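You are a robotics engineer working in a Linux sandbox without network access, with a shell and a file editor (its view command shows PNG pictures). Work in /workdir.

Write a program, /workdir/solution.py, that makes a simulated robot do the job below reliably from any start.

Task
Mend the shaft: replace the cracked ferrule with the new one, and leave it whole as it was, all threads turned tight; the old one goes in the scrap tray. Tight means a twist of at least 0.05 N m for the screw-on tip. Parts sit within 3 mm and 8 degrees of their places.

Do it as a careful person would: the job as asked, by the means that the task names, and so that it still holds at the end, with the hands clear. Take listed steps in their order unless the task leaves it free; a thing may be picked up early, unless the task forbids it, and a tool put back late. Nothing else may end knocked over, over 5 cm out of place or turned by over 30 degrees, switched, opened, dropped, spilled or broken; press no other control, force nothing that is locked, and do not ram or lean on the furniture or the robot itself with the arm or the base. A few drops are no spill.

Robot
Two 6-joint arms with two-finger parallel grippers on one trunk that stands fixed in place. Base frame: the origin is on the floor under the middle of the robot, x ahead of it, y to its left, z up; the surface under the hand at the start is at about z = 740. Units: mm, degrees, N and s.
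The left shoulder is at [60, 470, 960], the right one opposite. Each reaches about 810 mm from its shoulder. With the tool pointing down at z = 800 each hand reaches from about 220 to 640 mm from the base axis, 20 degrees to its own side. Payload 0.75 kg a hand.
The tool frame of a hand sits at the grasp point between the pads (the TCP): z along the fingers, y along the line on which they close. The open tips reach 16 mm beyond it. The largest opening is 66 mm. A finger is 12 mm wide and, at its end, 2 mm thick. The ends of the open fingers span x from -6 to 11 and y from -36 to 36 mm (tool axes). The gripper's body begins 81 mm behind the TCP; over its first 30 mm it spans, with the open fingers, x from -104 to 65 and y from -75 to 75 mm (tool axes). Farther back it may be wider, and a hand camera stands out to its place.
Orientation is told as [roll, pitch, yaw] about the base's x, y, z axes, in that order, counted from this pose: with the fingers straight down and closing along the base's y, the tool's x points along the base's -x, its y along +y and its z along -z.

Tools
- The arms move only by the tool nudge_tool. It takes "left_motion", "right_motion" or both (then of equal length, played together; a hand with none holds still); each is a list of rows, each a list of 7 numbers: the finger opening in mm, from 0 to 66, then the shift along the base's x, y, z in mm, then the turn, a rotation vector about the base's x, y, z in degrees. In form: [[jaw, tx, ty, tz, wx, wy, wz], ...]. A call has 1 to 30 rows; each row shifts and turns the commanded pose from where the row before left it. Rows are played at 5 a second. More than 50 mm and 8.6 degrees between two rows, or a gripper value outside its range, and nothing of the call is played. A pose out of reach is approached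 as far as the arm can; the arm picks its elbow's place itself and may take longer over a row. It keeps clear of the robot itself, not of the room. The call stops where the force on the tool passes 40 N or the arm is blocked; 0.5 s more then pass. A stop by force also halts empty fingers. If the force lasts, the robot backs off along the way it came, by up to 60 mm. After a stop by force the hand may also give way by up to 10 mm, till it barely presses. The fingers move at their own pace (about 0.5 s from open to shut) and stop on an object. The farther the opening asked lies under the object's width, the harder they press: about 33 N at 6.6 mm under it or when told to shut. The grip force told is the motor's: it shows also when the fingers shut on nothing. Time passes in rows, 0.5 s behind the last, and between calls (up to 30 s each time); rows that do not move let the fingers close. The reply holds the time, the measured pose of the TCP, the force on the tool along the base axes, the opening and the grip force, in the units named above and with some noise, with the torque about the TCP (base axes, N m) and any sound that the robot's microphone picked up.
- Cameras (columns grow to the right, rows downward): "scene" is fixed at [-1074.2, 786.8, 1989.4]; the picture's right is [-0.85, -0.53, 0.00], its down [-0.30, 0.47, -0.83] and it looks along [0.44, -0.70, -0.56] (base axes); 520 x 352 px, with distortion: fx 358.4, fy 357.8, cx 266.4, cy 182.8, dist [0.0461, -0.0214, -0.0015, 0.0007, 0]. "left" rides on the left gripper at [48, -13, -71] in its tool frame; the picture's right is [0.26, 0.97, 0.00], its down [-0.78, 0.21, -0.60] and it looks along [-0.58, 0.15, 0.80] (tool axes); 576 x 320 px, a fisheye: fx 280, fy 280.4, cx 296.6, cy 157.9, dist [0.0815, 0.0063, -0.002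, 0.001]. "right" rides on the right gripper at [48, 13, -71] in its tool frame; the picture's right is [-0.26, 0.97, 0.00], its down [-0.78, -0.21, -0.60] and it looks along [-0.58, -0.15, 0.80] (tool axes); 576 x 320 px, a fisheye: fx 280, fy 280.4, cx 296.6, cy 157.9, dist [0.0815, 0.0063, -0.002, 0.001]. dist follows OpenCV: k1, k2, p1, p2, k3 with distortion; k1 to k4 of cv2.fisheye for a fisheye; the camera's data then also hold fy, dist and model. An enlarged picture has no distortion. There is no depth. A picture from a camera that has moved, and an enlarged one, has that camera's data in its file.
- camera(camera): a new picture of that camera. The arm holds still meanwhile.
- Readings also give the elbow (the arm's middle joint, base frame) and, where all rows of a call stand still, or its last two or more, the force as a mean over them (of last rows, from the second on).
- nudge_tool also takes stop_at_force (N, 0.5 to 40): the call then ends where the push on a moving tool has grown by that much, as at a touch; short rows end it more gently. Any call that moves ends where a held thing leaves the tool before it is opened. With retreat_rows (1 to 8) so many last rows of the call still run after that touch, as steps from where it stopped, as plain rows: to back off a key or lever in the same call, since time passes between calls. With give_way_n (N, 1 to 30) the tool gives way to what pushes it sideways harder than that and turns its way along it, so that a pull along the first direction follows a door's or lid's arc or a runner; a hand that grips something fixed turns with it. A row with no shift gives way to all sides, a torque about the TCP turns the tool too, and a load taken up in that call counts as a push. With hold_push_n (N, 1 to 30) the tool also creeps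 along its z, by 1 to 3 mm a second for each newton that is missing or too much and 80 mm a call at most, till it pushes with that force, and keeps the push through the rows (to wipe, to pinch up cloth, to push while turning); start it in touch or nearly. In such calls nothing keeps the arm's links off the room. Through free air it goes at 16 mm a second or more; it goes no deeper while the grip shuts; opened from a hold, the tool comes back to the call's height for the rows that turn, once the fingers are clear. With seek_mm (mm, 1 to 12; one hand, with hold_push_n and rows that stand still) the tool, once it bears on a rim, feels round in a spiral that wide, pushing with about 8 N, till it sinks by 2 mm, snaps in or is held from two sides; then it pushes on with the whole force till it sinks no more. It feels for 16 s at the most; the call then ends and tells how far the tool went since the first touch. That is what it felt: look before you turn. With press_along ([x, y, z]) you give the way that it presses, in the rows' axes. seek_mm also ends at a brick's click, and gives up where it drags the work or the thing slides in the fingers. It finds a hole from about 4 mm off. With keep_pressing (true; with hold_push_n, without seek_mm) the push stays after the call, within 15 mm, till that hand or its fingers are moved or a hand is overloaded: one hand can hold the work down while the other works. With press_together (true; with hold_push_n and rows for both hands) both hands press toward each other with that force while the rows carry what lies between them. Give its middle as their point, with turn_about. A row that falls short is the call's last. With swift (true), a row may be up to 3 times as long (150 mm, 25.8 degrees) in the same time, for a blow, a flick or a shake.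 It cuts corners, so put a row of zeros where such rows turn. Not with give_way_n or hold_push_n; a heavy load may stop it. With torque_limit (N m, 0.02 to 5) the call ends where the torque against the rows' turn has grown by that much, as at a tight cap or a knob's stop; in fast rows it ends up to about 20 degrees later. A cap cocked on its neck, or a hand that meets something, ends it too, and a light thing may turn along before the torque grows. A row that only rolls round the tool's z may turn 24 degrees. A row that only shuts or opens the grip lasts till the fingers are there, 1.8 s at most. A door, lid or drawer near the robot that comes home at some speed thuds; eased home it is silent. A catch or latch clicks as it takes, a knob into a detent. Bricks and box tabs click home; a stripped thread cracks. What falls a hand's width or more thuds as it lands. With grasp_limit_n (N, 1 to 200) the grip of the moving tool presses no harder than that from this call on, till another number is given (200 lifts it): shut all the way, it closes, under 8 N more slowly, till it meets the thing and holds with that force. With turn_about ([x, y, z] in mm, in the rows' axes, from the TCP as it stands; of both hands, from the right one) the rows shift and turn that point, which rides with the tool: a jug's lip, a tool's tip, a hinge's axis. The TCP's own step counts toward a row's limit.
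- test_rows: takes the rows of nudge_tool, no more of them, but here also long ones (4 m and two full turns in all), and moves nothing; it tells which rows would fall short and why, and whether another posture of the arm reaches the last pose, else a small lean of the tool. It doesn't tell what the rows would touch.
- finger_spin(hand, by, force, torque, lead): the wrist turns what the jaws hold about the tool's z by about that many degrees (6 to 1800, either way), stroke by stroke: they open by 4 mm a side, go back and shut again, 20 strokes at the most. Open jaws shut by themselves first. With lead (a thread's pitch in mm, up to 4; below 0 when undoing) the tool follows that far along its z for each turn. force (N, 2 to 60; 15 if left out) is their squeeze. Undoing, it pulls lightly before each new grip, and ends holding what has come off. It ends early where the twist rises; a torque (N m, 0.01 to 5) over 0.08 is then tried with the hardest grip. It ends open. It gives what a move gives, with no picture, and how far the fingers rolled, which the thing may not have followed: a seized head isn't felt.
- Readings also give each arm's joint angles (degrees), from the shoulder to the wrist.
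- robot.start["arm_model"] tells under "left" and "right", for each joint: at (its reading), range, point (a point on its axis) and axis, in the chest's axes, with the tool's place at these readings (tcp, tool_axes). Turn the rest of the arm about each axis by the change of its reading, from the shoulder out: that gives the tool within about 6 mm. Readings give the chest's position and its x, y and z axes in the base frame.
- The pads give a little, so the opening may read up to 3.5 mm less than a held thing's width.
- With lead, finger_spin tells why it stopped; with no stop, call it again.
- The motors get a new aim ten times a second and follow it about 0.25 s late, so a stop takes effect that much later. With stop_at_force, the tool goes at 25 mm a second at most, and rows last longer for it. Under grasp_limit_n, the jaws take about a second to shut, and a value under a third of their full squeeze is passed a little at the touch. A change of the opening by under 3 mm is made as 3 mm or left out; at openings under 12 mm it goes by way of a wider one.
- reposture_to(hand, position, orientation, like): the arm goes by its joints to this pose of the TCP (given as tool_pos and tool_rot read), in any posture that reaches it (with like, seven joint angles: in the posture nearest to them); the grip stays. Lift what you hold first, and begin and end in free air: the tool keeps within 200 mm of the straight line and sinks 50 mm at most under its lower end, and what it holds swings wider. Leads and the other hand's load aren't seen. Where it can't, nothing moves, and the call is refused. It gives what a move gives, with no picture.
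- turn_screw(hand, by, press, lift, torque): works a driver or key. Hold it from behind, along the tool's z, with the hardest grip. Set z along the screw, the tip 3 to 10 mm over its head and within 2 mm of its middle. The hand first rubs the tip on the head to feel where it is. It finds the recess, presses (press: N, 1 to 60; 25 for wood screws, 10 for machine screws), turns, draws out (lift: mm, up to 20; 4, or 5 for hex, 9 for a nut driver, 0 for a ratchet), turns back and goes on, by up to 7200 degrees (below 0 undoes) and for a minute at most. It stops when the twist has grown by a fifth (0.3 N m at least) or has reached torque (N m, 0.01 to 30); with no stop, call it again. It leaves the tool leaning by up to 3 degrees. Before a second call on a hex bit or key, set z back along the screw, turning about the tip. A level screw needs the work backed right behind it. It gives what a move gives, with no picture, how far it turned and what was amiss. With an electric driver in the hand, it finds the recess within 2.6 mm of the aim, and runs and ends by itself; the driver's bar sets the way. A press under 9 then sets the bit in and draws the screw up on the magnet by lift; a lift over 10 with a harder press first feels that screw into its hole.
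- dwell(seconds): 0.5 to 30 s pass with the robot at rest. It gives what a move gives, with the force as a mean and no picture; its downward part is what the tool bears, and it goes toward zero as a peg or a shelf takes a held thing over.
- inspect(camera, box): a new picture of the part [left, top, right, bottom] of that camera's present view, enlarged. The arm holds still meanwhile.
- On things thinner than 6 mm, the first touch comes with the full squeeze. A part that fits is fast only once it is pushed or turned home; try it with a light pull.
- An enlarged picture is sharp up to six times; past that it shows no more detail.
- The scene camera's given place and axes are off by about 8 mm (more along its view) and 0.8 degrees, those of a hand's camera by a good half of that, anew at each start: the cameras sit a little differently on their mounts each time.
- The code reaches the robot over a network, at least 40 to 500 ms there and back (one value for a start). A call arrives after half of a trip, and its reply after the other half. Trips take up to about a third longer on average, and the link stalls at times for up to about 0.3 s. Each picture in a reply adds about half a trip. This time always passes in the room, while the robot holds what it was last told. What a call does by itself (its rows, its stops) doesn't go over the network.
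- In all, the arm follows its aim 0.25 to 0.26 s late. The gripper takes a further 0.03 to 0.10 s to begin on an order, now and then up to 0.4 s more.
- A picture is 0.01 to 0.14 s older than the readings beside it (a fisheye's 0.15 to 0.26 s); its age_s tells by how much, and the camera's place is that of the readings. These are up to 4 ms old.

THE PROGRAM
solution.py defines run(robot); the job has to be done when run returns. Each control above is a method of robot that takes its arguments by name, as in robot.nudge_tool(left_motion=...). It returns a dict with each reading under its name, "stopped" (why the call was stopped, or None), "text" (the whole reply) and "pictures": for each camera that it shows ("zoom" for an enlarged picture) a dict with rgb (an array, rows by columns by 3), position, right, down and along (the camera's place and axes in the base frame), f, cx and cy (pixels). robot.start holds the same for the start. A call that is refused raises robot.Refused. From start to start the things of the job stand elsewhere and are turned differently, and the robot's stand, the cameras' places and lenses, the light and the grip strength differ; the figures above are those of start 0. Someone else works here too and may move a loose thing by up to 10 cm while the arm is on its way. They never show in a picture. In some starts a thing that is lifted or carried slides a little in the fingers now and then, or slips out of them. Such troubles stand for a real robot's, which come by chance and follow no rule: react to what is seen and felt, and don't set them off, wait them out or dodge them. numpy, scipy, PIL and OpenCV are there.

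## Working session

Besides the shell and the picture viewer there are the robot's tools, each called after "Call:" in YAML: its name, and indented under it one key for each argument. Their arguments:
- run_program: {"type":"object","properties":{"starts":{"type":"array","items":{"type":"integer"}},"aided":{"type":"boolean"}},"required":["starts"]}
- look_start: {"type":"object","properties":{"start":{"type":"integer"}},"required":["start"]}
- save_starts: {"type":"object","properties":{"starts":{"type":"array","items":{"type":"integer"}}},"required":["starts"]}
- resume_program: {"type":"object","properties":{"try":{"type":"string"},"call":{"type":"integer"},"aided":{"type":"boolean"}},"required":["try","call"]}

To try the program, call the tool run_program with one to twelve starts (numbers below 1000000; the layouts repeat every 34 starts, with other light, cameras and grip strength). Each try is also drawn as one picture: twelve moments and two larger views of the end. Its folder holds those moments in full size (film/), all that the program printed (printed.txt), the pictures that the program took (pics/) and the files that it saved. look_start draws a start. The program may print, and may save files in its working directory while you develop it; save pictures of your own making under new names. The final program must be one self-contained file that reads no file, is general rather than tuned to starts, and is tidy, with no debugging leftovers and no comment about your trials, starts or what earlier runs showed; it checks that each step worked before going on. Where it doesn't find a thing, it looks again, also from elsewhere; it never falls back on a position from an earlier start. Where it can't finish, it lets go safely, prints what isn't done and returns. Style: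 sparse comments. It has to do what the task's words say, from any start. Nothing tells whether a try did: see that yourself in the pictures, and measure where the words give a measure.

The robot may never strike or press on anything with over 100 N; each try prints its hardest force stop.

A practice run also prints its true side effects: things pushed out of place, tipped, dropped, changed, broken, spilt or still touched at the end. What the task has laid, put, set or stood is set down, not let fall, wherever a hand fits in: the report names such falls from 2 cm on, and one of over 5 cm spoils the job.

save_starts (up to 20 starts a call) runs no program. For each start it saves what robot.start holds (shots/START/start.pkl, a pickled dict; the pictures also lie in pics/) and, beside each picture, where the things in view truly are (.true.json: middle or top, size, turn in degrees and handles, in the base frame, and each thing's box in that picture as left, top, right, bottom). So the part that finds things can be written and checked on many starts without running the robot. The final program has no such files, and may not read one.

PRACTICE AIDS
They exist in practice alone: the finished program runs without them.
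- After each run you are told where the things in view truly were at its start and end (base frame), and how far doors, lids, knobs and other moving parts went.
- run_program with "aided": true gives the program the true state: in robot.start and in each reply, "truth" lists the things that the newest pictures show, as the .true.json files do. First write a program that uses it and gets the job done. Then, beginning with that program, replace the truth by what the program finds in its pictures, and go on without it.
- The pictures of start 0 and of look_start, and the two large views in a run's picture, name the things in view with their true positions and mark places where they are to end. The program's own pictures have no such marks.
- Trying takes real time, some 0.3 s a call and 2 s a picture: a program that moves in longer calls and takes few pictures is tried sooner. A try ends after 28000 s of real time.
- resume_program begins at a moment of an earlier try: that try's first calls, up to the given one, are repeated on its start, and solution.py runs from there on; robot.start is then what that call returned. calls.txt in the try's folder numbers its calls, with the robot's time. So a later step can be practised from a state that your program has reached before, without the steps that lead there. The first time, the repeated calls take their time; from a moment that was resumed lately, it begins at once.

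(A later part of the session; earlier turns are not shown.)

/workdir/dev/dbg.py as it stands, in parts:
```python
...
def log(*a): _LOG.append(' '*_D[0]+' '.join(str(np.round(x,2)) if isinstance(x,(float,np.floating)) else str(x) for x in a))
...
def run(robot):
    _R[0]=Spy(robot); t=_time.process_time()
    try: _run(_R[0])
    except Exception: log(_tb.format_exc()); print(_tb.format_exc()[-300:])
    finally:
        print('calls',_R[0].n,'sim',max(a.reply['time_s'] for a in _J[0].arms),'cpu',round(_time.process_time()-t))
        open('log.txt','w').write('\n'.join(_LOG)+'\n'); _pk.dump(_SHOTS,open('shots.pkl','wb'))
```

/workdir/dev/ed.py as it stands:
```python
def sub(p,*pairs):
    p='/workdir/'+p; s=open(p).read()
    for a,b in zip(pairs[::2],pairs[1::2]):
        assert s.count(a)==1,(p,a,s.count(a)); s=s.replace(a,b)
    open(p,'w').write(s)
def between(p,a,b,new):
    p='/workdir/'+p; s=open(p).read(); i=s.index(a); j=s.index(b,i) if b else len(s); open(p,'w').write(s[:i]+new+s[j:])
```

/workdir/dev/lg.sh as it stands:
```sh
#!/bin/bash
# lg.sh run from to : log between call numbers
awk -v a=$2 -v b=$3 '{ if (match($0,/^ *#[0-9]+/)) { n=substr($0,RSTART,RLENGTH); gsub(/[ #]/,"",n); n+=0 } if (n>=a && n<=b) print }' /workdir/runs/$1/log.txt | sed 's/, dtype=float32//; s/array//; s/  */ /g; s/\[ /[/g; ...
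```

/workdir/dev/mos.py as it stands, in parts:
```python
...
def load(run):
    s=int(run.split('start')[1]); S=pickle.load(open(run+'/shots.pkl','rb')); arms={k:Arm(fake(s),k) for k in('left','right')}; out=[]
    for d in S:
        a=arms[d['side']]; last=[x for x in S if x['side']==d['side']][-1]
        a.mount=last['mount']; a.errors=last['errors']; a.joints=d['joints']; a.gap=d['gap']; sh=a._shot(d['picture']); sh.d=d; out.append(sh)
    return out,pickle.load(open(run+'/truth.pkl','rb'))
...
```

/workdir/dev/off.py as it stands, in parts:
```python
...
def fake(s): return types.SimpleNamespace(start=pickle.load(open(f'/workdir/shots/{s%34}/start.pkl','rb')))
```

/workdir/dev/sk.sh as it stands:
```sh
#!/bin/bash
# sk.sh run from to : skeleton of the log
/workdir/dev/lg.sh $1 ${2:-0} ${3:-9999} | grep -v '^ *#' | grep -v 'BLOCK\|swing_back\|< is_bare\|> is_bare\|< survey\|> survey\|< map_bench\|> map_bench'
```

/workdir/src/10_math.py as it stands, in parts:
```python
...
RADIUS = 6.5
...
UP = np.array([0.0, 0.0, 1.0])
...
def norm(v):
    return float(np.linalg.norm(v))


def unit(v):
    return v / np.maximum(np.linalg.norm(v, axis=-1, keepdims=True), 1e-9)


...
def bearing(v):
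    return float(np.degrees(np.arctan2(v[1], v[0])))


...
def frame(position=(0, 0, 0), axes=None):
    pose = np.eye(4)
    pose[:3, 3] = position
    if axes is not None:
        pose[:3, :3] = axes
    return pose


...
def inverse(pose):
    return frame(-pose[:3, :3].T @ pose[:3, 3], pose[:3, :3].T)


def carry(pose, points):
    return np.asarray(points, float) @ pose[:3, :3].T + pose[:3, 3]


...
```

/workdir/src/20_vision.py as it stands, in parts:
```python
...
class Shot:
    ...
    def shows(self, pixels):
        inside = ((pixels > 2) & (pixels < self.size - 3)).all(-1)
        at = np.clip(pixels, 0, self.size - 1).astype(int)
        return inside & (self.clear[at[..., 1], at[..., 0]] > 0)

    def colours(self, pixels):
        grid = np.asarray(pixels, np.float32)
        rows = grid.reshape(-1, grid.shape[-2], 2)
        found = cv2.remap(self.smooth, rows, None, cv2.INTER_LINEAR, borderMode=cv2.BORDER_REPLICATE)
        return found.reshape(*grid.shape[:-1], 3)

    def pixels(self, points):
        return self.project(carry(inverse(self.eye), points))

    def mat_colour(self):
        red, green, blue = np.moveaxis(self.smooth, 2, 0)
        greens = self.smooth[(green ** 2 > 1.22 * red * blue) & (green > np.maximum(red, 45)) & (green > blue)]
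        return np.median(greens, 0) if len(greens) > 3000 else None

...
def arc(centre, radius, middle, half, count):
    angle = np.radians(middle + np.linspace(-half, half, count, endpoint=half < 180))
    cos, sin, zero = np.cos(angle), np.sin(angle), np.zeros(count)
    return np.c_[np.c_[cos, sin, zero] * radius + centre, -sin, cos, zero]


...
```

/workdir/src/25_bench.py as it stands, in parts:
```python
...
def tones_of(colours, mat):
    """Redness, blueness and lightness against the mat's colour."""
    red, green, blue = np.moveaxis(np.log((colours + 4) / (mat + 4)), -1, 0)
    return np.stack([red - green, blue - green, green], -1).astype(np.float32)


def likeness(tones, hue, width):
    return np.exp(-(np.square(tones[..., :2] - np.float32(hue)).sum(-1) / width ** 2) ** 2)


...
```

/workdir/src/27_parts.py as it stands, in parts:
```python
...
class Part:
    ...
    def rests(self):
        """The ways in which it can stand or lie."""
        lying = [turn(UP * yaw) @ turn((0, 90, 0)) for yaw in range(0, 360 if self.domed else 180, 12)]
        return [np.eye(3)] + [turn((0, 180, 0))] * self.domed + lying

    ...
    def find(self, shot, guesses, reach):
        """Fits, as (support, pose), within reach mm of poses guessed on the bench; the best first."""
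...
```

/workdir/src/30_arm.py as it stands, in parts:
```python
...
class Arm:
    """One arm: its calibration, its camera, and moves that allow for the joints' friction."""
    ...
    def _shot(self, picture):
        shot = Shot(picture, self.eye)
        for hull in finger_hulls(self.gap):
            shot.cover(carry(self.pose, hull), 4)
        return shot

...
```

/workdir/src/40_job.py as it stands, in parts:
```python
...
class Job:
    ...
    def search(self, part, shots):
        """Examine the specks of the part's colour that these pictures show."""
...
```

```bash
cd /workdir; ls runs/026_start25 | head -20; sed -n '378,384p' runs/026_start25/calls.txt | cut -c1-400; dev/lg.sh 026_start25 318 380 | grep -v 'BLOCK\|swing_back' | grep 'g 1[0-2]\.\|LIFT\|RESIST' | cut -c1-130
```

```text
calls.txt
film
film.png
log.txt
pics
printed.txt
shots.pkl
solution.py
v033_find.jpg
v036_lift.jpg
v044_lift.jpg
v050_lift.jpg
v056_lift.jpg
v061_lift.jpg
v066_lift.jpg
v071_lift.jpg
v076_lift.jpg
v081_lift.jpg
v089_lift.jpg
v096_lift.jpg
378 637.2 s inspect
379 638.8 s nudge_tool
380 640.3 s nudge_tool
381 641.5 s dwell
382 642.6 s dwell
383 644.3 s nudge_tool
384 645.5 s dwell
 #318 550s r [-0.74 0.11 114.56] y-79 l-0.2 F [0.8 1.5 0.4] M [0.04, 0.01, -0.01] g 12.2 18.1 
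 LIFT #321 tip 2.24 sup 0.94 hue [-0.21 0.4 -1.13] crack 0.00 ERR [0. 0. 0.24] tilt 0 yaw 42.0
 #322 557s r [-0.62 0.24 114.78] y161 l-0.1 F [0.81 1.08 -0.34] M [0.0, 0.01, -0.01] g 12.2 18.1 
 #323 560s r [-0.64 0.08 114.49] y-79 l-0.2 F [-0.2 1.5 -0.5] M [0.02, 0.08, 0.04] g 12.2 17.9 
 LIFT #326 tip 1.71 sup 0.9 hue [-0.2 0.4 -1.09] crack 0.00 ERR [0. 0. -0.29] tilt 0 yaw 163.0
 #329 569s r [-0.58 0.1 112.59] y161 l-0.0 F [-1.31 -1.38 0.44] M [0.04, -0.01, 0.03] g 12.2 18.5 
 #330 573s r [-0.71 0.03 112.41] y-78 l0.1 F [0.9 0.4 -1.] M [-0.09, -0.01, 0.03] g 12.2 17.7 
 LIFT #333 tip 1.22 sup 0.87 hue [-0.2 0.41 -1.14] crack 0.00 ERR [0. 0. 0.22] tilt 0 yaw -76.0
 #334 579s r [-0.32 -0.08 112.51] y161 l-0.1 F [0.8 0.9 1.3] M [-0.07, 0.08, -0.01] g 12.2 25.5 
 #335 580s r [-0.51 -0.27 112.51] y121 l-0.2 F [1.2 -0.8 0.6] M [-0.11, 0.07, 0.05] g 12.0 25.5 
 #336 581s r [-0.51 -0.27 112.51] y121 l-0.2 F [1.15 1.26 -0.11] M [-0.04, -0.01, 0.03] g 12.0 24.9 
 #337 583s r [-0.52 -0.29 112.51] y121 l-0.2 F [1.25 1.38 0.15] M [-0.02, -0.02, 0.02] g 12.0 25.6 
 RESIST 2 0.027
 #338 584s r [-0.75 -0.41 112.43] y82 l-0.3 F [0.3 0.6 -0.2] M [0.05, -0.16, 0.03] g 12.0 25.1 
 #339 585s r [-0.75 -0.41 112.52] y81 l-0.3 F [0.09 0.44 -0.07] M [0.09, -0.05, 0.0] g 12.0 25.3 
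 #340 586s r [-0.74 -0.4 112.53] y81 l-0.3 F [0.11 0.42 -0.23] M [0.06, -0.16, 0.0] g 12.0 25.3 
 RESIST 2 -0.005
 #341 588s r [-0.87 -0.28 112.44] y42 l-0.2 F [1.1 2.1 2.6] M [-0.08, 0.15, 0.02] g 12.0 25.5 
 #342 589s r [-0.87 -0.22 112.44] y42 l-0.2 F [2.07 1.7 2.16] M [0.03, 0.09, 0.03] g 12.0 25.3 
 #343 590s r [-0.97 -0.22 112.44] y42 l-0.2 F [2.07 1.62 1.6] M [-0.03, 0.04, 0.06] g 12.0 25.2 
 RESIST 2 0.045
 #344 592s r [-1.28 0.04 112.06] y2 l-0.1 F [1.7 2.5 0.3] M [-0.04, -0.07, -0.01] g 12.0 25.4 
 #345 593s r [-1.18 0.05 112.15] y2 l-0.1 F [0.99 1.18 0.27] M [-0.01, 0.03, -0.01] g 12.0 25.6 
 #346 594s r [-1.18 0.05 112.15] y2 l-0.1 F [0.38 0.22 -0.02] M [0.03, 0.0, 0.01] g 12.0 25.5 
 RESIST 2 -0.001
 #347 596s r [-1.16 0.36 112.04] y-38 l-0.0 F [1.2 0.4 -0.1] M [-0.17, 0.05, 0.01] g 12.0 25.4 
 #348 597s r [-1.08 0.49 112.05] y-38 l-0.1 F [0.3 -0.14 -0.07] M [-0.08, 0.13, -0.01] g 12.0 25.0 
 #349 598s r [-1.08 0.4 112.05] y-38 l-0.1 F [-0.01 -0.65 -0.04] M [-0.05, -0.03, -0.02] g 12.0 24.9 
 RESIST 2 -0.011
 #350 600s r [-0.86 0.62 112.03] y-78 l-0.1 F [1.7 1.4 -0.6] M [0.0, 0.01, 0.03] g 12.0 25.6 
 #351 601s r [-0.76 0.62 112.03] y-78 l-0.1 F [-0.26 -0.3 -0.35] M [0.02, -0.11, 0.01] g 12.0 25.7 
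 #352 602s r [-0.76 0.62 112.03] y-78 l-0.1 F [-0.89 -1.2 0.03] M [0.07, 0.02, 0.02] g 12.0 24.8 
 RESIST 2 0.012
 LIFT #355 tip 0.65 sup 0.93 hue [-0.21 0.41 -1.2] crack 0.07 ERR [0. 0. 0.65] tilt 0 yaw 44.0
 #357 609s r [-0.04 -0.01 111.82] y161 l-0.0 F [0.36 0.47 2.85] M [-0.07, -0.05, 0.0] g 12.0 25.4 
 #358 611s r [-0.26 -0.23 111.84] y121 l-0.0 F [-0.8 -1.2 -0.5] M [-0.02, 0.05, 0.0] g 12.0 24.8 
 #359 612s r [-0.26 -0.23 111.84] y121 l-0.0 F [-1.09 -1.19 -1.12] M [0.05, -0.04, 0.0] g 12.0 26.1 
 #360 613s r [-0.24 -0.27 111.82] y121 l-0.1 F [-1.03 -1.24 -0.88] M [0.05, -0.01, 0.01] g 12.0 25.7 
 RESIST 2 0.002
 #361 615s r [-0.54 -0.27 111.82] y82 l-0.2 F [0.6 -0.4 -2.7] M [-0.07, -0.08, 0.03] g 12.0 26.0 
 #362 616s r [-0.54 -0.27 111.82] y82 l-0.2 F [0.17 0.09 -1.75] M [-0.04, -0.1, 0.01] g 12.0 25.7 
 #363 617s r [-0.54 -0.27 111.82] y82 l-0.2 F [-0.17 0.06 -1.53] M [-0.02, -0.11, 0.01] g 12.0 25.5 
 RESIST 2 0.012
 #364 618s r [-0.77 -0.2 111.84] y42 l-0.2 F [-1. -1.6 -3.5] M [0.13, -0.03, 0.0] g 12.0 25.7 
 #365 620s r [-0.75 -0.24 111.83] y42 l-0.2 F [-1.74 -1.31 -2.59] M [0.08, 0.0, -0.02] g 12.0 25.9 
 #366 621s r [-0.75 -0.14 111.83] y42 l-0.2 F [-1.81 -1.85 -2.08] M [0.08, -0.04, 0.02] g 12.0 25.5 
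 RESIST 2 -0.005
 #367 622s r [-0.87 -0.01 111.84] y2 l-0.1 F [2. 1. -2.9] M [0.02, 0.06, 0.0] g 12.0 25.6 
 #368 624s r [-0.77 -0.01 111.84] y2 l-0.1 F [1.41 1.34 -2.44] M [-0.05, -0.03, 0.02] g 12.0 25.9 
 #369 625s r [-0.77 -0.01 111.84] y2 l-0.1 F [1.04 0.98 -2.31] M [-0.04, 0.0, -0.02] g 12.0 25.9 
 RESIST 2 0.003
 #370 626s r [-0.87 0.2 112.03] y-38 l0.1 F [1.2 1.4 -2.9] M [-0.11, 0.05, 0.01] g 12.0 25.7 
 #371 628s r [-0.87 0.19 112.03] y-38 l0.1 F [0.87 1.3 -0.96] M [-0.07, 0.05, 0.03] g 12.0 25.9 
 #372 629s r [-0.87 0.19 112.03] y-38 l0.1 F [1.46 1.14 -0.85] M [-0.08, 0.03, -0.01] g 12.0 24.8 
 RESIST 2 0.015
 #373 630s r [-0.77 0.35 112.03] y-77 l0.0 F [1.6 1.8 -2.4] M [0.03, 0.09, -0.01] g 12.0 25.1 
 #374 631s r [-0.75 0.3 111.92] y-77 l0.1 F [1.85 0.82 -3.72] M [-0.05, 0.0, -0.02] g 12.0 25.5 
 #375 632s r [-0.65 0.31 111.92] y-77 l0.1 F [0.97 0.24 -3.04] M [0.03, -0.02, 0.03] g 12.0 25.1 
 RESIST 2 0.006
 LIFT #378 tip 0.16 sup 0.96 hue [-0.21 0.4 -1.12] crack 0.00 ERR [0. 0. 0.16] tilt 0 yaw 165.0
 #379 639s r [-0.4 -0.07 112.15] y161 l-0.2 F [-0.77 -0.71 0.74] M [-0.01, 0.07, -0.01] g 12.0 26.1 
 #380 640s r [-0.59 -0.22 112.25] y122 l-0.4 F [0.8 0.9 0.7] M [-0.07, 0.02, 0.16] g 12.2 26.7 
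```

```bash
cd /workdir; dev/sk.sh 026_start11 0 166 | cut -c1-150; dev/lg.sh 026_start11 161 167 | grep '#'
```

```text
> find_shaft
 > learn
 MOUNT True [46.84 7.87 -67.96 -25.72 -33.62 100.47]
STANCE (0, np.float64(-67.34247430723741), np.float64(172.6575256927626)) [384.8 -44.3 740.] -0.52 [-0.78 -0.15 0.07 2.12 0.93 -1.09 9.26 0.75 1.4]
> locate new ferrule
 MAP tray (([369.5, -183.]), 'ERR [1.95 -1.85 -12.] tilt 0 yaw 112.0', -68) [540.8 -43.54]
 > search new ferrule ..
 > examine new ferrule [402.5 204. 754.]
 FIND #32 new ferrule 0.87 [405.05 202.96 746.53] tilt 90.0 hue [0.2 0.09 0.35] crack 1.00 ERR [-1.01 -0.56 0.53] tilt 90 yaw 90.0
 < examine False
 > examine new ferrule [416. -210. 754.]
 FIND #34 new ferrule 0.38 [413.53 -207.86 753.35] tilt 90.0 hue [0.16 0.14 -0.27] crack 0.00 ERR [7.46 -411.38 7.35] tilt 90 yaw 90.0
 < examine False
 > examine new ferrule [522.5 153. 754.]
 FIND #36 new ferrule 0.4 [542.85 149.58 751.03] tilt 90.0 hue [0.2 0.08 0.18] crack 1.00 ERR [136.78 -53.94 5.03] tilt 90 yaw 90.0
 < examine False
 > examine new ferrule [353. -240. 754.]
 FIND #38 new ferrule 0.32 [354.49 -234.9 756.97] tilt 90.0 hue [0.15 0.15 -0.4] crack 0.00 ERR [-51.58 -438.42 10.97] tilt 90 yaw 90.0
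 < examine False
 > examine new ferrule [369.5 -76.5 754.]
 FIND #40 new ferrule 0.48 [376.36 -69.33 743.17] tilt 90.0 hue [0.19 0.08 0.33] crack 0.47 ERR [-29.71 -272.85 -2.83] tilt 90 yaw 90.0
 < examine False
 > examine new ferrule [371. -7.5 754.]
 FIND #42 new ferrule 0.35 [380.83 3.15 755.99] tilt 90.0 hue [-0. -0.03 -0.35] crack 0.00 ERR [-25.23 -200.37 9.99] tilt 90 yaw 90.0
 < examine False
 > examine new ferrule [549.5 -258. 754.]
 FIND #44 new ferrule 0.36 [552. -241.5 756.66] tilt 90.0 hue [0.19 0.09 0.16] crack 0.60 ERR [145.93 -445.02 10.66] tilt 90 yaw 90.0
 < examine False
 > examine new ferrule [408.5 -76.5 754.]
 FIND #46 new ferrule 0.5 [397.47 -69.56 743.37] tilt 90.0 hue [0.24 0.07 -0.16] crack 0.40 ERR [-8.59 -273.07 -2.63] tilt 90 yaw 90.0
 < examine False
 < search False
 MAP tray (([369.5, -183.]), 'ERR [1.95 -1.85 -12.] tilt 0 yaw 112.0', -68) [540.66 -43.52]
 > search new ferrule ..
 > examine new ferrule [407. 202.5 754.]
 FIND #78 new ferrule 0.86 [405.12 203.01 746.25] tilt 90.0 hue [0.19 0.08 0.39] crack 0.93 ERR [-0.94 -0.51 0.25] tilt 90 yaw 90.0
 < examine False
 > examine new ferrule [648.5 339. 754.]
 TROUBLE a place is out of the right arm's sight
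> recover new ferrule
> locate new ferrule
 MAP tray (([369.5, -183.]), 'ERR [1.95 -1.85 -12.] tilt 0 yaw 112.0', -68) [540.94 -43.32]
 > search new ferrule ..
 > examine new ferrule [402.5 204. 754.]
 FIND #98 new ferrule 0.89 [405.12 202.9 746.41] tilt 90.0 hue [0.19 0.09 0.36] crack 1.00 ERR [-0.94 -0.61 0.41] tilt 90 yaw 90.0
 < examine False
 > examine new ferrule [659. -255. 754.]
 FIND #100 new ferrule 0.3 [675.22 -238.43 762.31] tilt 90.0 hue [0.18 0.08 -0.09] crack 0.00 ERR [269.16 -441.95 16.31] tilt 90 yaw 90.0
 < examine False
 > examine new ferrule [416. -210. 754.]
 FIND #102 new ferrule 0.45 [410.69 -209.13 751.45] tilt 90.0 hue [0.16 0.14 -0.3] crack 0.00 ERR [4.62 -412.64 5.45] tilt 90 yaw 90.0
 < examine False
 > examine new ferrule [354.5 -241.5 754.]
 FIND #104 new ferrule 0.33 [354.1 -231.98 753.97] tilt 90.0 hue [0.15 0.15 -0.39] crack 0.00 ERR [-51.96 -435.5 7.97] tilt 90 yaw 90.0
 < examine False
 > examine new ferrule [369.5 -76.5 754.]
 FIND #106 new ferrule 0.46 [368.69 -71.47 753.65] tilt 90.0 hue [0.24 0.07 -0.2] crack 0.40 ERR [-37.37 -274.99 7.65] tilt 90 yaw 90.0
 < examine False
 > examine new ferrule [371. -7.5 754.]
 FIND #108 new ferrule 0.43 [376.34 -13.64 756.29] tilt 90.0 hue [0.19 0.08 0.2] crack 0.40 ERR [-29.72 -217.16 10.29] tilt 90 yaw 90.0
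 < examine False
 > examine new ferrule [317. -150. 754.]
 FIND #110 new ferrule 0.35 [320.09 -148.06 759.21] tilt 90.0 hue [0.12 0.18 -0.82] crack 0.13 ERR [-85.98 -351.58 13.21] tilt 90 yaw 90.0
 < examine False
 > examine new ferrule [410. -76.5 754.]
 FIND #112 new ferrule 0.43 [401.57 -70.34 749.] tilt 90.0 hue [0.19 0.08 0.37] crack 0.40 ERR [-4.49 -273.86 3.] tilt 90 yaw 90.0
 < examine False
 < search False
 MAP tray (([369.5, -183.]), 'ERR [1.95 -1.85 -12.] tilt 0 yaw 112.0', -68) [540.8 -42.95]
 > search new ferrule ..
 > examine new ferrule [405.5 207. 754.]
 FIND #144 new ferrule 0.86 [405.03 203.05 746.59] tilt 90.0 hue [0.19 0.09 0.35] crack 1.00 ERR [-1.03 -0.46 0.59] tilt 90 yaw 90.0
 < examine False
 > examine new ferrule [650. 339. 754.]
 TROUBLE a place is out of the right arm's sight
> recover new ferrule
> locate new ferrule
 MAP tray (([369.5, -183.]), 'ERR [1.95 -1.85 -12.] tilt 0 yaw 112.0', -68) [541.12 -42.89]
 > search new ferrule ..
 > examine new ferrule [404. 204. 754.]
 FIND #164 new ferrule 0.87 [404.94 202.84 746.52] tilt 90.0 hue [0.19 0.09 0.34] crack 1.00 ERR [-1.12 -0.68 0.52] tilt 90 yaw 90.0
 < examine False
 > examine new ferrule [654.5 -255. 754.]
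 TROUBLE the right arm stopped: stopped in row 23 (right hand): the arm was blocked; the commanded pose is now the measured one
> recover new ferrule
 #161 267s r [-98.82 -65.51 245.56] y58 l-21.8 F [-1.9 -3.24 -1.28] M [0.08, -0.09, 0.02] g 66.0 0.1 
 #163 274s r [-17.04 160.18 153.88] y63 l27.4 F [-1.98 -4.34 -0.18] M [-0.09, 0.01, -0.03] g 49.9 0.1 
 FIND #164 new ferrule 0.87 [404.94 202.84 746.52] tilt 90.0 hue [0.19 0.09 0.34] crack 1.00 ERR [-1.12 -0.68 0.52] tilt 90 yaw 90.0
 #165 279s r [242.07 -226.25 148.02] y20 l7.7 F [-4.44 -1.62 -0.28] M [-0.01, 0.12, -0.01] g 49.9 0.0 the right forearm leant on something, up to 11 N | stops so far: 1 | stopped in row 23 (right hand
 #166 280s r [241.95 -226.26 147.82] y20 l7.7 F [3.32 1.26 -0.17] M [0.02, -0.06, 0.02] g 22.9 0.1 stops so far: 1
 #167 281s r [241.75 -226.17 145.62] y20 l7.7 F [3.9 2.2 -0.4] M [-0.03, 0.08, 0.03] g 22.9 0.0 stops so far: 1
```

```bash
cd /workdir; ls runs/026_start6/pics | sed -n '1,200p' | tr '\n' ' ' | cut -c1-300; echo; cat dev/off.py dev/tile.py; dev/sk.sh 026_start6 268 275; python3 dev/tile.py view/m.png 4 330 runs/026_start6/v271_find.jpg runs/026_start6/v274_find.jpg runs/026_start0/v356_find.jpg runs/026_start8/v225_find.jpg
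```

```text
000_left.json 000_left.png 000_right.json 000_right.png 000_scene.json 000_scene.png 003_left.json 003_left.png 007_right.json 007_right.png 011_zoom.json 011_zoom.png 012_left.json 012_left.png 013_zoom.json 013_zoom.png 016_zoom.json 016_zoom.png 019_zoom.json 019_zoom.png 021_left.json 021_left.p

import pickle,glob,types,numpy as np
np.set_printoptions(precision=2,suppress=True,linewidth=200)
for _f in sorted(glob.glob('/workdir/src/*.py')): exec(compile(open(_f).read(),_f,'exec'))
def fake(s): return types.SimpleNamespace(start=pickle.load(open(f'/workdir/shots/{s%34}/start.pkl','rb')))
import cv2,numpy as np,sys,os
# tile.py out cols size files...   (hand pictures are turned upright)
out=sys.argv[1]; cols=int(sys.argv[2]); S=int(sys.argv[3]); ims=[]
for f in sys.argv[4:]:
    im=cv2.imread(f)
    if 'scene' not in f and 'film' not in f: im=im[::-1,::-1]
    k=S/im.shape[1]; im=cv2.resize(im,None,fx=k,fy=k,interpolation=cv2.INTER_AREA if k<1 else cv2.INTER_CUBIC)
    cv2.putText(im,os.path.basename(f)[:-4],(4,16),0,0.5,(0,255,255),1); ims.append(im)
rows=[]
for i in range(0,len(ims),cols):
    g=ims[i:i+cols]; H=max(a.shape[0] for a in g); r=np.zeros((H,S*cols,3),np.uint8)
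    for j,a in enumerate(g): r[:a.shape[0],j*S:j*S+a.shape[1]]=a[:,:S]
    rows.append(r)
cv2.imwrite(out,np.vstack(rows))
 LIFT #269 new ferrule 0.16 sup 0.93 hue [0.19 0.11 0.42] crack 0.00 ERR [0. 0. 0.16] tilt 0 yaw -4.0
 < check_shaft 0.16
> fit collar
 > fetch collar [428.63 118.65 840.] ..
 > locate collar
 > examine collar [327.8 140.73 748.7]
 FIND #271 collar 0.71 [327.84 140.98 748.43] tilt 90.0 hue [0.29 -0.26 -0.19] crack 0.00 ERR [0.25 1.83 1.43] tilt 90 yaw -54.0
 < examine True
 > park collar
 > pick collar [321.64 137.16 761.62]
 FIND #274 collar 0.05 [327.74 145.09 751.16] tilt 90.0 hue [-0.03 -0.03 -0.31] crack 0.00 ERR [0.15 5.94 4.16] tilt 90 yaw -54.0
 TROUBLE the collar is no longer where it was
> recover collar
```

View /workdir/view/m.png

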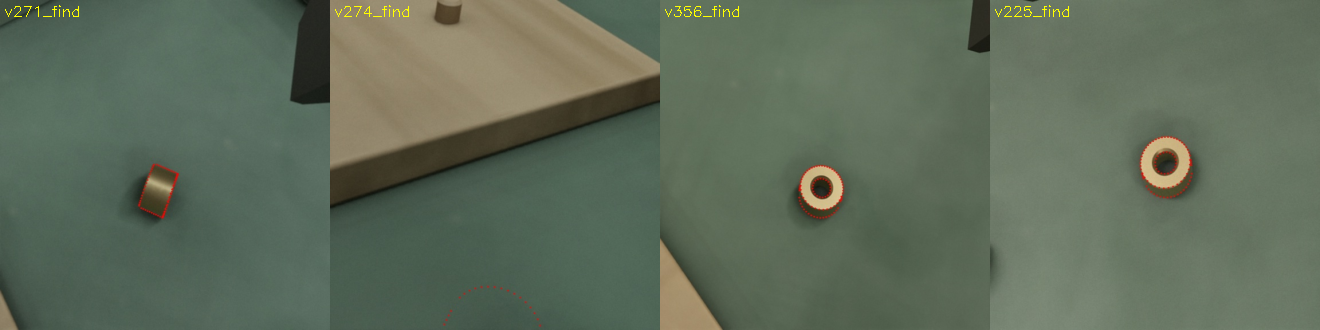

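```bash
cd /workdir; ls runs/026_start11/film; python3 - <<'E'
import cv2
im=cv2.imread('runs/026_start11/film.png'); print(im.shape)
E
python3 dev/tile.py view/m2.png 3 400 runs/026_start11/v032_find.jpg runs/026_start6/pics/144_left.png runs/026_start6/pics/159_left.png
```

```text
00_0s.png
01_29s.png
02_48s.png
03_81s.png
04_110s.png
05_135s.png
06_168s.png
07_199s.png
08_256s.png
09_329s.png
10_391s.png
11_461s.png
(1000, 1280, 3)[ WARN:0@0.023] global loadsave.cpp:275 findDecoder imread_('runs/026_start6/pics/144_left.png'): can't open/read file: check file path/integrity
Traceback (most recent call last):
  File "/workdir/dev/tile.py", line 6, in <module>
    if 'scene' not in f and 'film' not in f: im=im[::-1,::-1]
                                                ~~^^^^^^^^^^^
TypeError: 'NoneType' object is not subscriptable
```

View /workdir/runs/026_start11/film.png

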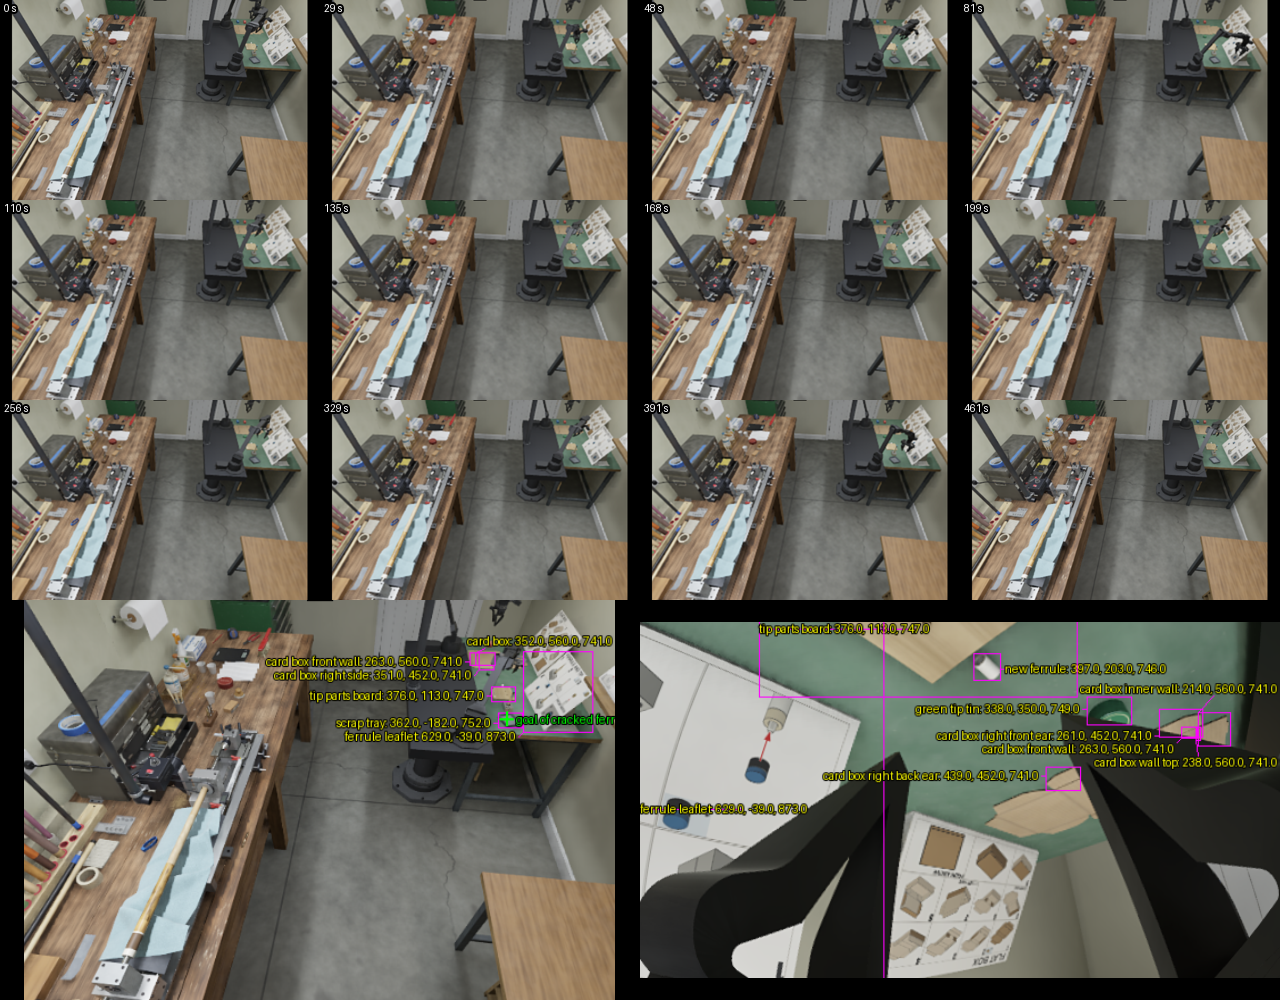

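View /workdir/view/m2.png

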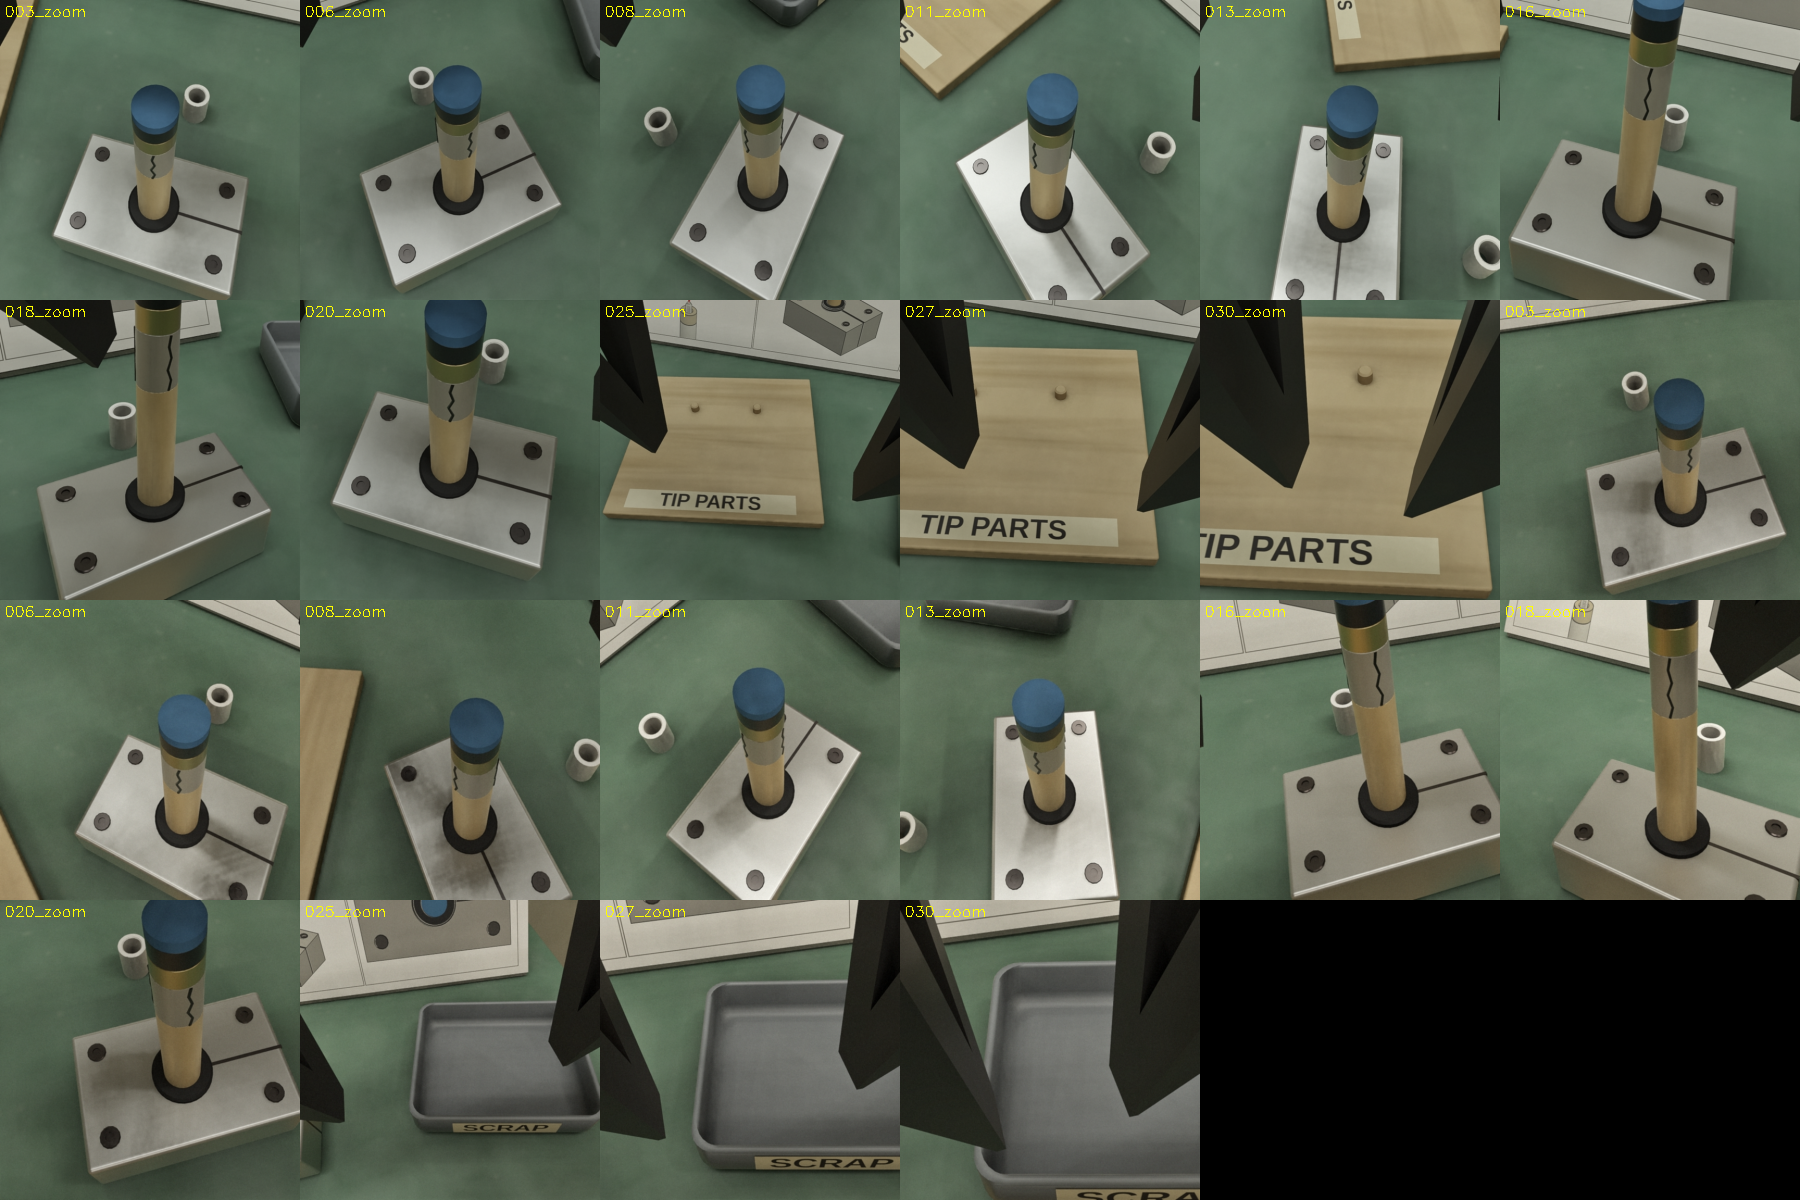

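```bash
cd /workdir; cat >> dev/off.py <<'E'
def shots_of(run):
    S=pickle.load(open(f'/workdir/runs/{run}/shots.pkl','rb')); st=fake(int(run.split('start')[1])); arms={s:Arm(st,s) for s in('left','right')}
    files=sorted(f for f in glob.glob(f'/workdir/runs/{run}/pics/*.png') if not f.split('/')[-1].startswith('000'))
    num={int(f.split('/')[-1].split('_')[0]):f for f in files}
    def get(n):
        s=next(x for x in S if x['n']==n); a=arms[s['side']]; a.joints,a.gap,a.mount,a.errors,a.held=s['joints'],s['gap'],s['mount'],s['errors'],s['held']
        f=f'/workdir/runs/{run}/p{n:03d}.jpg'
        im=cv2.imread(num[n] if n in num else f)
        return a._shot(dict(s['picture'],rgb=im[...,::-1])),a,s
    return get,S,num
E
python3 - <<'E'
exec(open('/workdir/dev/off.py').read())
for r in ('026_start6','026_start0','026_start11'):
    g,S,num=shots_of(r); print(r,len(S),len(num),[s['n'] for s in S if s['n'] not in num][:60], sorted(num)[-10:])
E
```

```text
026_start6 123 123 [6, 9, 10, 15, 17, 25, 27, 29, 31, 44, 50, 56, 62, 68, 74, 81, 100, 103, 105, 107, 119, 121, 127, 129, 132, 134, 136, 138, 140, 142, 144, 145, 147, 151, 153, 157, 166, 169, 176, 188, 193, 201, 203, 222, 224, 230, 232, 235, 244, 247, 248, 250, 269, 271, 280, 289, 295, 298, 301, 304] [404, 406, 408, 410, 412, 415, 422, 425, 427, 430]
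026_start0 318 318 [6, 9, 10, 15, 17, 25, 27, 29, 35, 40, 46, 51, 64, 71, 76, 82, 87, 92, 98, 103, 115, 121, 127, 132, 138, 146, 148, 149, 151, 153, 155, 159, 161, 164, 166, 168, 172, 174, 176, 201, 203, 212, 214, 216, 218, 219, 221, 223, 225, 227, 229, 231, 233, 235, 259, 261, 262, 264, 266, 268] [828, 830, 832, 834, 836, 838, 840, 842, 844, 846]
026_start11 131 131 [6, 9, 10, 15, 17, 23, 25, 28, 30, 34, 36, 38, 44, 46, 48, 54, 56, 58, 60, 66, 68, 70, 78, 82, 90, 92, 94, 98, 102, 104, 106, 114, 116, 118, 124, 126, 128, 130, 132, 142, 144, 148, 160, 162, 164, 171, 173, 175, 177, 179, 181, 186, 193, 195, 197, 203, 205, 207, 216, 220] [293, 295, 298, 300, 302, 304, 306, 308, 310, 313]
```

```bash
cd /workdir; python3 - <<'E'
exec(open('/workdir/dev/ed.py').read())
sub('dev/off.py',"num={int(f.split('/')[-1].split('_')[0]):f for f in files}","files.sort(key=lambda f:int(f.split('/')[-1].split('_')[0])); num={s['n']:f for s,f in zip(S,files)}",
"        f=f'/workdir/runs/{run}/p{n:03d}.jpg'\n        im=cv2.imread(num[n] if n in num else f)","        im=cv2.imread(num[n])")
E
cat > dev/t3.py <<'E'
exec(open('/workdir/dev/off.py').read())
import re
tiles=[]
for r in ('026_start6','026_start0','026_start30','026_start25','026_start8'):
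    g,S,num=shots_of(r); L=open(f'runs/{r}/log.txt').read().split('\n'); n=0
    mat=np.median([m for m in (g(s['n'])[0].mat_colour() for s in S[8:14]) if m is not None],0)
    last=None
    for l in L:
        m=re.match(r' *#(\d+)',l)
        if m: n=int(m.group(1))
        m=re.search(r'> is_bare \[(.*)\] \((.*)\) (\d+)',l)
        if m:
            point=np.array(m.group(1).split(),float); hue=eval(m.group(2)); rad=int(m.group(3))
            if last is not None and norm(point-last)<5: continue
            last=point
            shot,a,s=g(n+1)
            px=shot.pixels(np.stack([arc(point, ring, 0, 180, 24)[:, :3] for ring in np.linspace(3, rad, 6)]))
            ok=shot.shows(px); tones=tones_of(shot.colours(px),mat)
            good=likeness(tones,hue,0.14)>0.37
            print(r,n,ok.sum(),good[ok].mean().round(2))
            im=np.ascontiguousarray(shot.rgb[...,::-1]).astype(np.uint8); c=px.reshape(-1,2).mean(0)
            M=np.array([[2,0,100-2*c[0]],[0,2,100-2*c[1]]]); im=cv2.warpAffine(im,M,(200,200))
            for u in px[ok&~good]: cv2.circle(im,tuple(int(v) for v in M@(*u,1)),1,(0,0,255),-1)
            tiles.append(im)
while len(tiles)%7: tiles.append(tiles[0]*0)
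cv2.imwrite('view/m.png',np.vstack([np.hstack(tiles[i:i+7]) for i in range(0,len(tiles),7)]))
E
python3 dev/t3.py
```

```text
026_start6 104 141 1.0
026_start6 128 30 1.0
026_start6 202 44 1.0
026_start0 147 0 nan
026_start0 202 10 1.0
026_start0 260 0 nan
026_start30 106 144 1.0
026_start30 131 60 1.0
026_start30 157 16 1.0
026_start30 233 0 nan
026_start25 100 144 1.0
026_start25 127 90 1.0
026_start25 154 64 1.0
026_start8 103 144 1.0
026_start8 128 71 1.0
026_start8 155 60 1.0/workdir/dev/t3.py:20: RuntimeWarning: Mean of empty slice.
  print(r,n,ok.sum(),good[ok].mean().round(2))
numpy/_core/_methods.py:144: RuntimeWarning: invalid value encountered in scalar divide
  ret = ret.dtype.type(ret / rcount)
```

```bash
cd /workdir; cat > dev/t4.py <<'E'
exec(open('/workdir/dev/off.py').read())
import re,sys
tiles=[]
J=Job(fake(0)); P={p.name:p for p in J.parts}
for r in sys.argv[1:]:
    r=r.split('/')[-1]
    g,S,num=shots_of(r); L=open(f'runs/{r}/log.txt').read().split('\n')
    mat=np.median([m for m in (g(s['n'])[0].mat_colour() for s in S[8:14]) if m is not None],0)
    done=set()
    for i,l in enumerate(L):
        m=re.search(r'FIND #(\d+) ([a-z ]+) ([\d.]+) \[(.*?)\] tilt',l)
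        if m and 'ferrule' in m.group(2) and float(m.group(3))>0.6 and 'examine' in L[i+1] and m.group(2) not in done:
            done.add(m.group(2))
            part=P[m.group(2)]; point=np.array(m.group(4).split(),float); shot,a,s=g(int(m.group(1)))
            sup,pose=part.find(shot,[frame(point,ax) for ax in part.rests()],10)[0]
            eye = carry(inverse(pose), shot.eye[:3, 3])
            side = np.stack([arc(UP * z, RADIUS, bearing(eye), 68, 61)[:, :3] for z in np.linspace(-0.7, 0.7, 15) * part.half])
            col=shot.colours(shot.pixels(carry(pose, side))); t=tones_of(col, mat)
            dips = cv2.morphologyEx(t[..., 2], cv2.MORPH_BLACKHAT, np.ones((1, 11), np.uint8))
            print(r,part.name,round(sup,2),'face',unit(eye)[2].round(2),np.percentile(dips.max(1),(20,50,80)),np.percentile(dips[:,5:-5].max(1),(20,50,80)),dips.argmax(1)[::3])
            im=np.ascontiguousarray(shot.rgb[...,::-1]).astype(np.uint8); c=shot.pixels(pose[:3,3])
            M=np.array([[1.5,0,61-1.5*c[0]],[0,1.5,61-1.5*c[1]]]); im=cv2.warpAffine(im,M,(122,122))
            tiles.append(np.vstack([im,cv2.resize(col[...,::-1].astype(np.uint8),(122,60))]))
cv2.imwrite('view/m.png',np.hstack(tiles))
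E
python3 dev/t4.py runs/026_*
```

```text
026_start0 new ferrule 0.93 face 0.95 [0.02 0.02 0.03] [0.02 0.02 0.03] [14 16  0 13 17]
026_start0 cracked ferrule 0.91 face 0.86 [0.62 0.66 0.71] [0.62 0.66 0.71] [12  9  9 12  8]
026_start11 new ferrule 0.89 face -0.58 [0.23 0.25 0.26] [0.01 0.01 0.01] [0 0 0 0 0]
026_start25 new ferrule 0.95 face 0.94 [0.05 0.06 0.07] [0.05 0.06 0.07] [50 52 52 50  2]
026_start25 cracked ferrule 0.88 face 0.95 [0.56 0.65 0.7 ] [0.56 0.65 0.7 ] [17 15 15 17 14]
026_start30 new ferrule 0.75 face 0.08 [0.16 0.18 0.19] [0.01 0.02 0.02] [ 0  0  0 60 60]
026_start30 cracked ferrule 0.85 face 0.95 [0.52 0.55 0.61] [0.52 0.55 0.61] [48 45 45 47 45]
026_start6 new ferrule 0.98 face 0.95 [0.03 0.05 0.05] [0.01 0.02 0.03] [3 6 0 0 0]
026_start6 cracked ferrule 0.79 face 0.95 [0.41 0.49 0.53] [0.41 0.49 0.53] [25 23 23 25 23]
026_start8 new ferrule 0.97 face 0.91 [0.02 0.02 0.03] [0.02 0.02 0.03] [36 20 42 34 60]
026_start8 cracked ferrule 0.88 face 0.95 [0.42 0.5  0.53] [0.33 0.45 0.53] [ 7 59  5  7 58]
```

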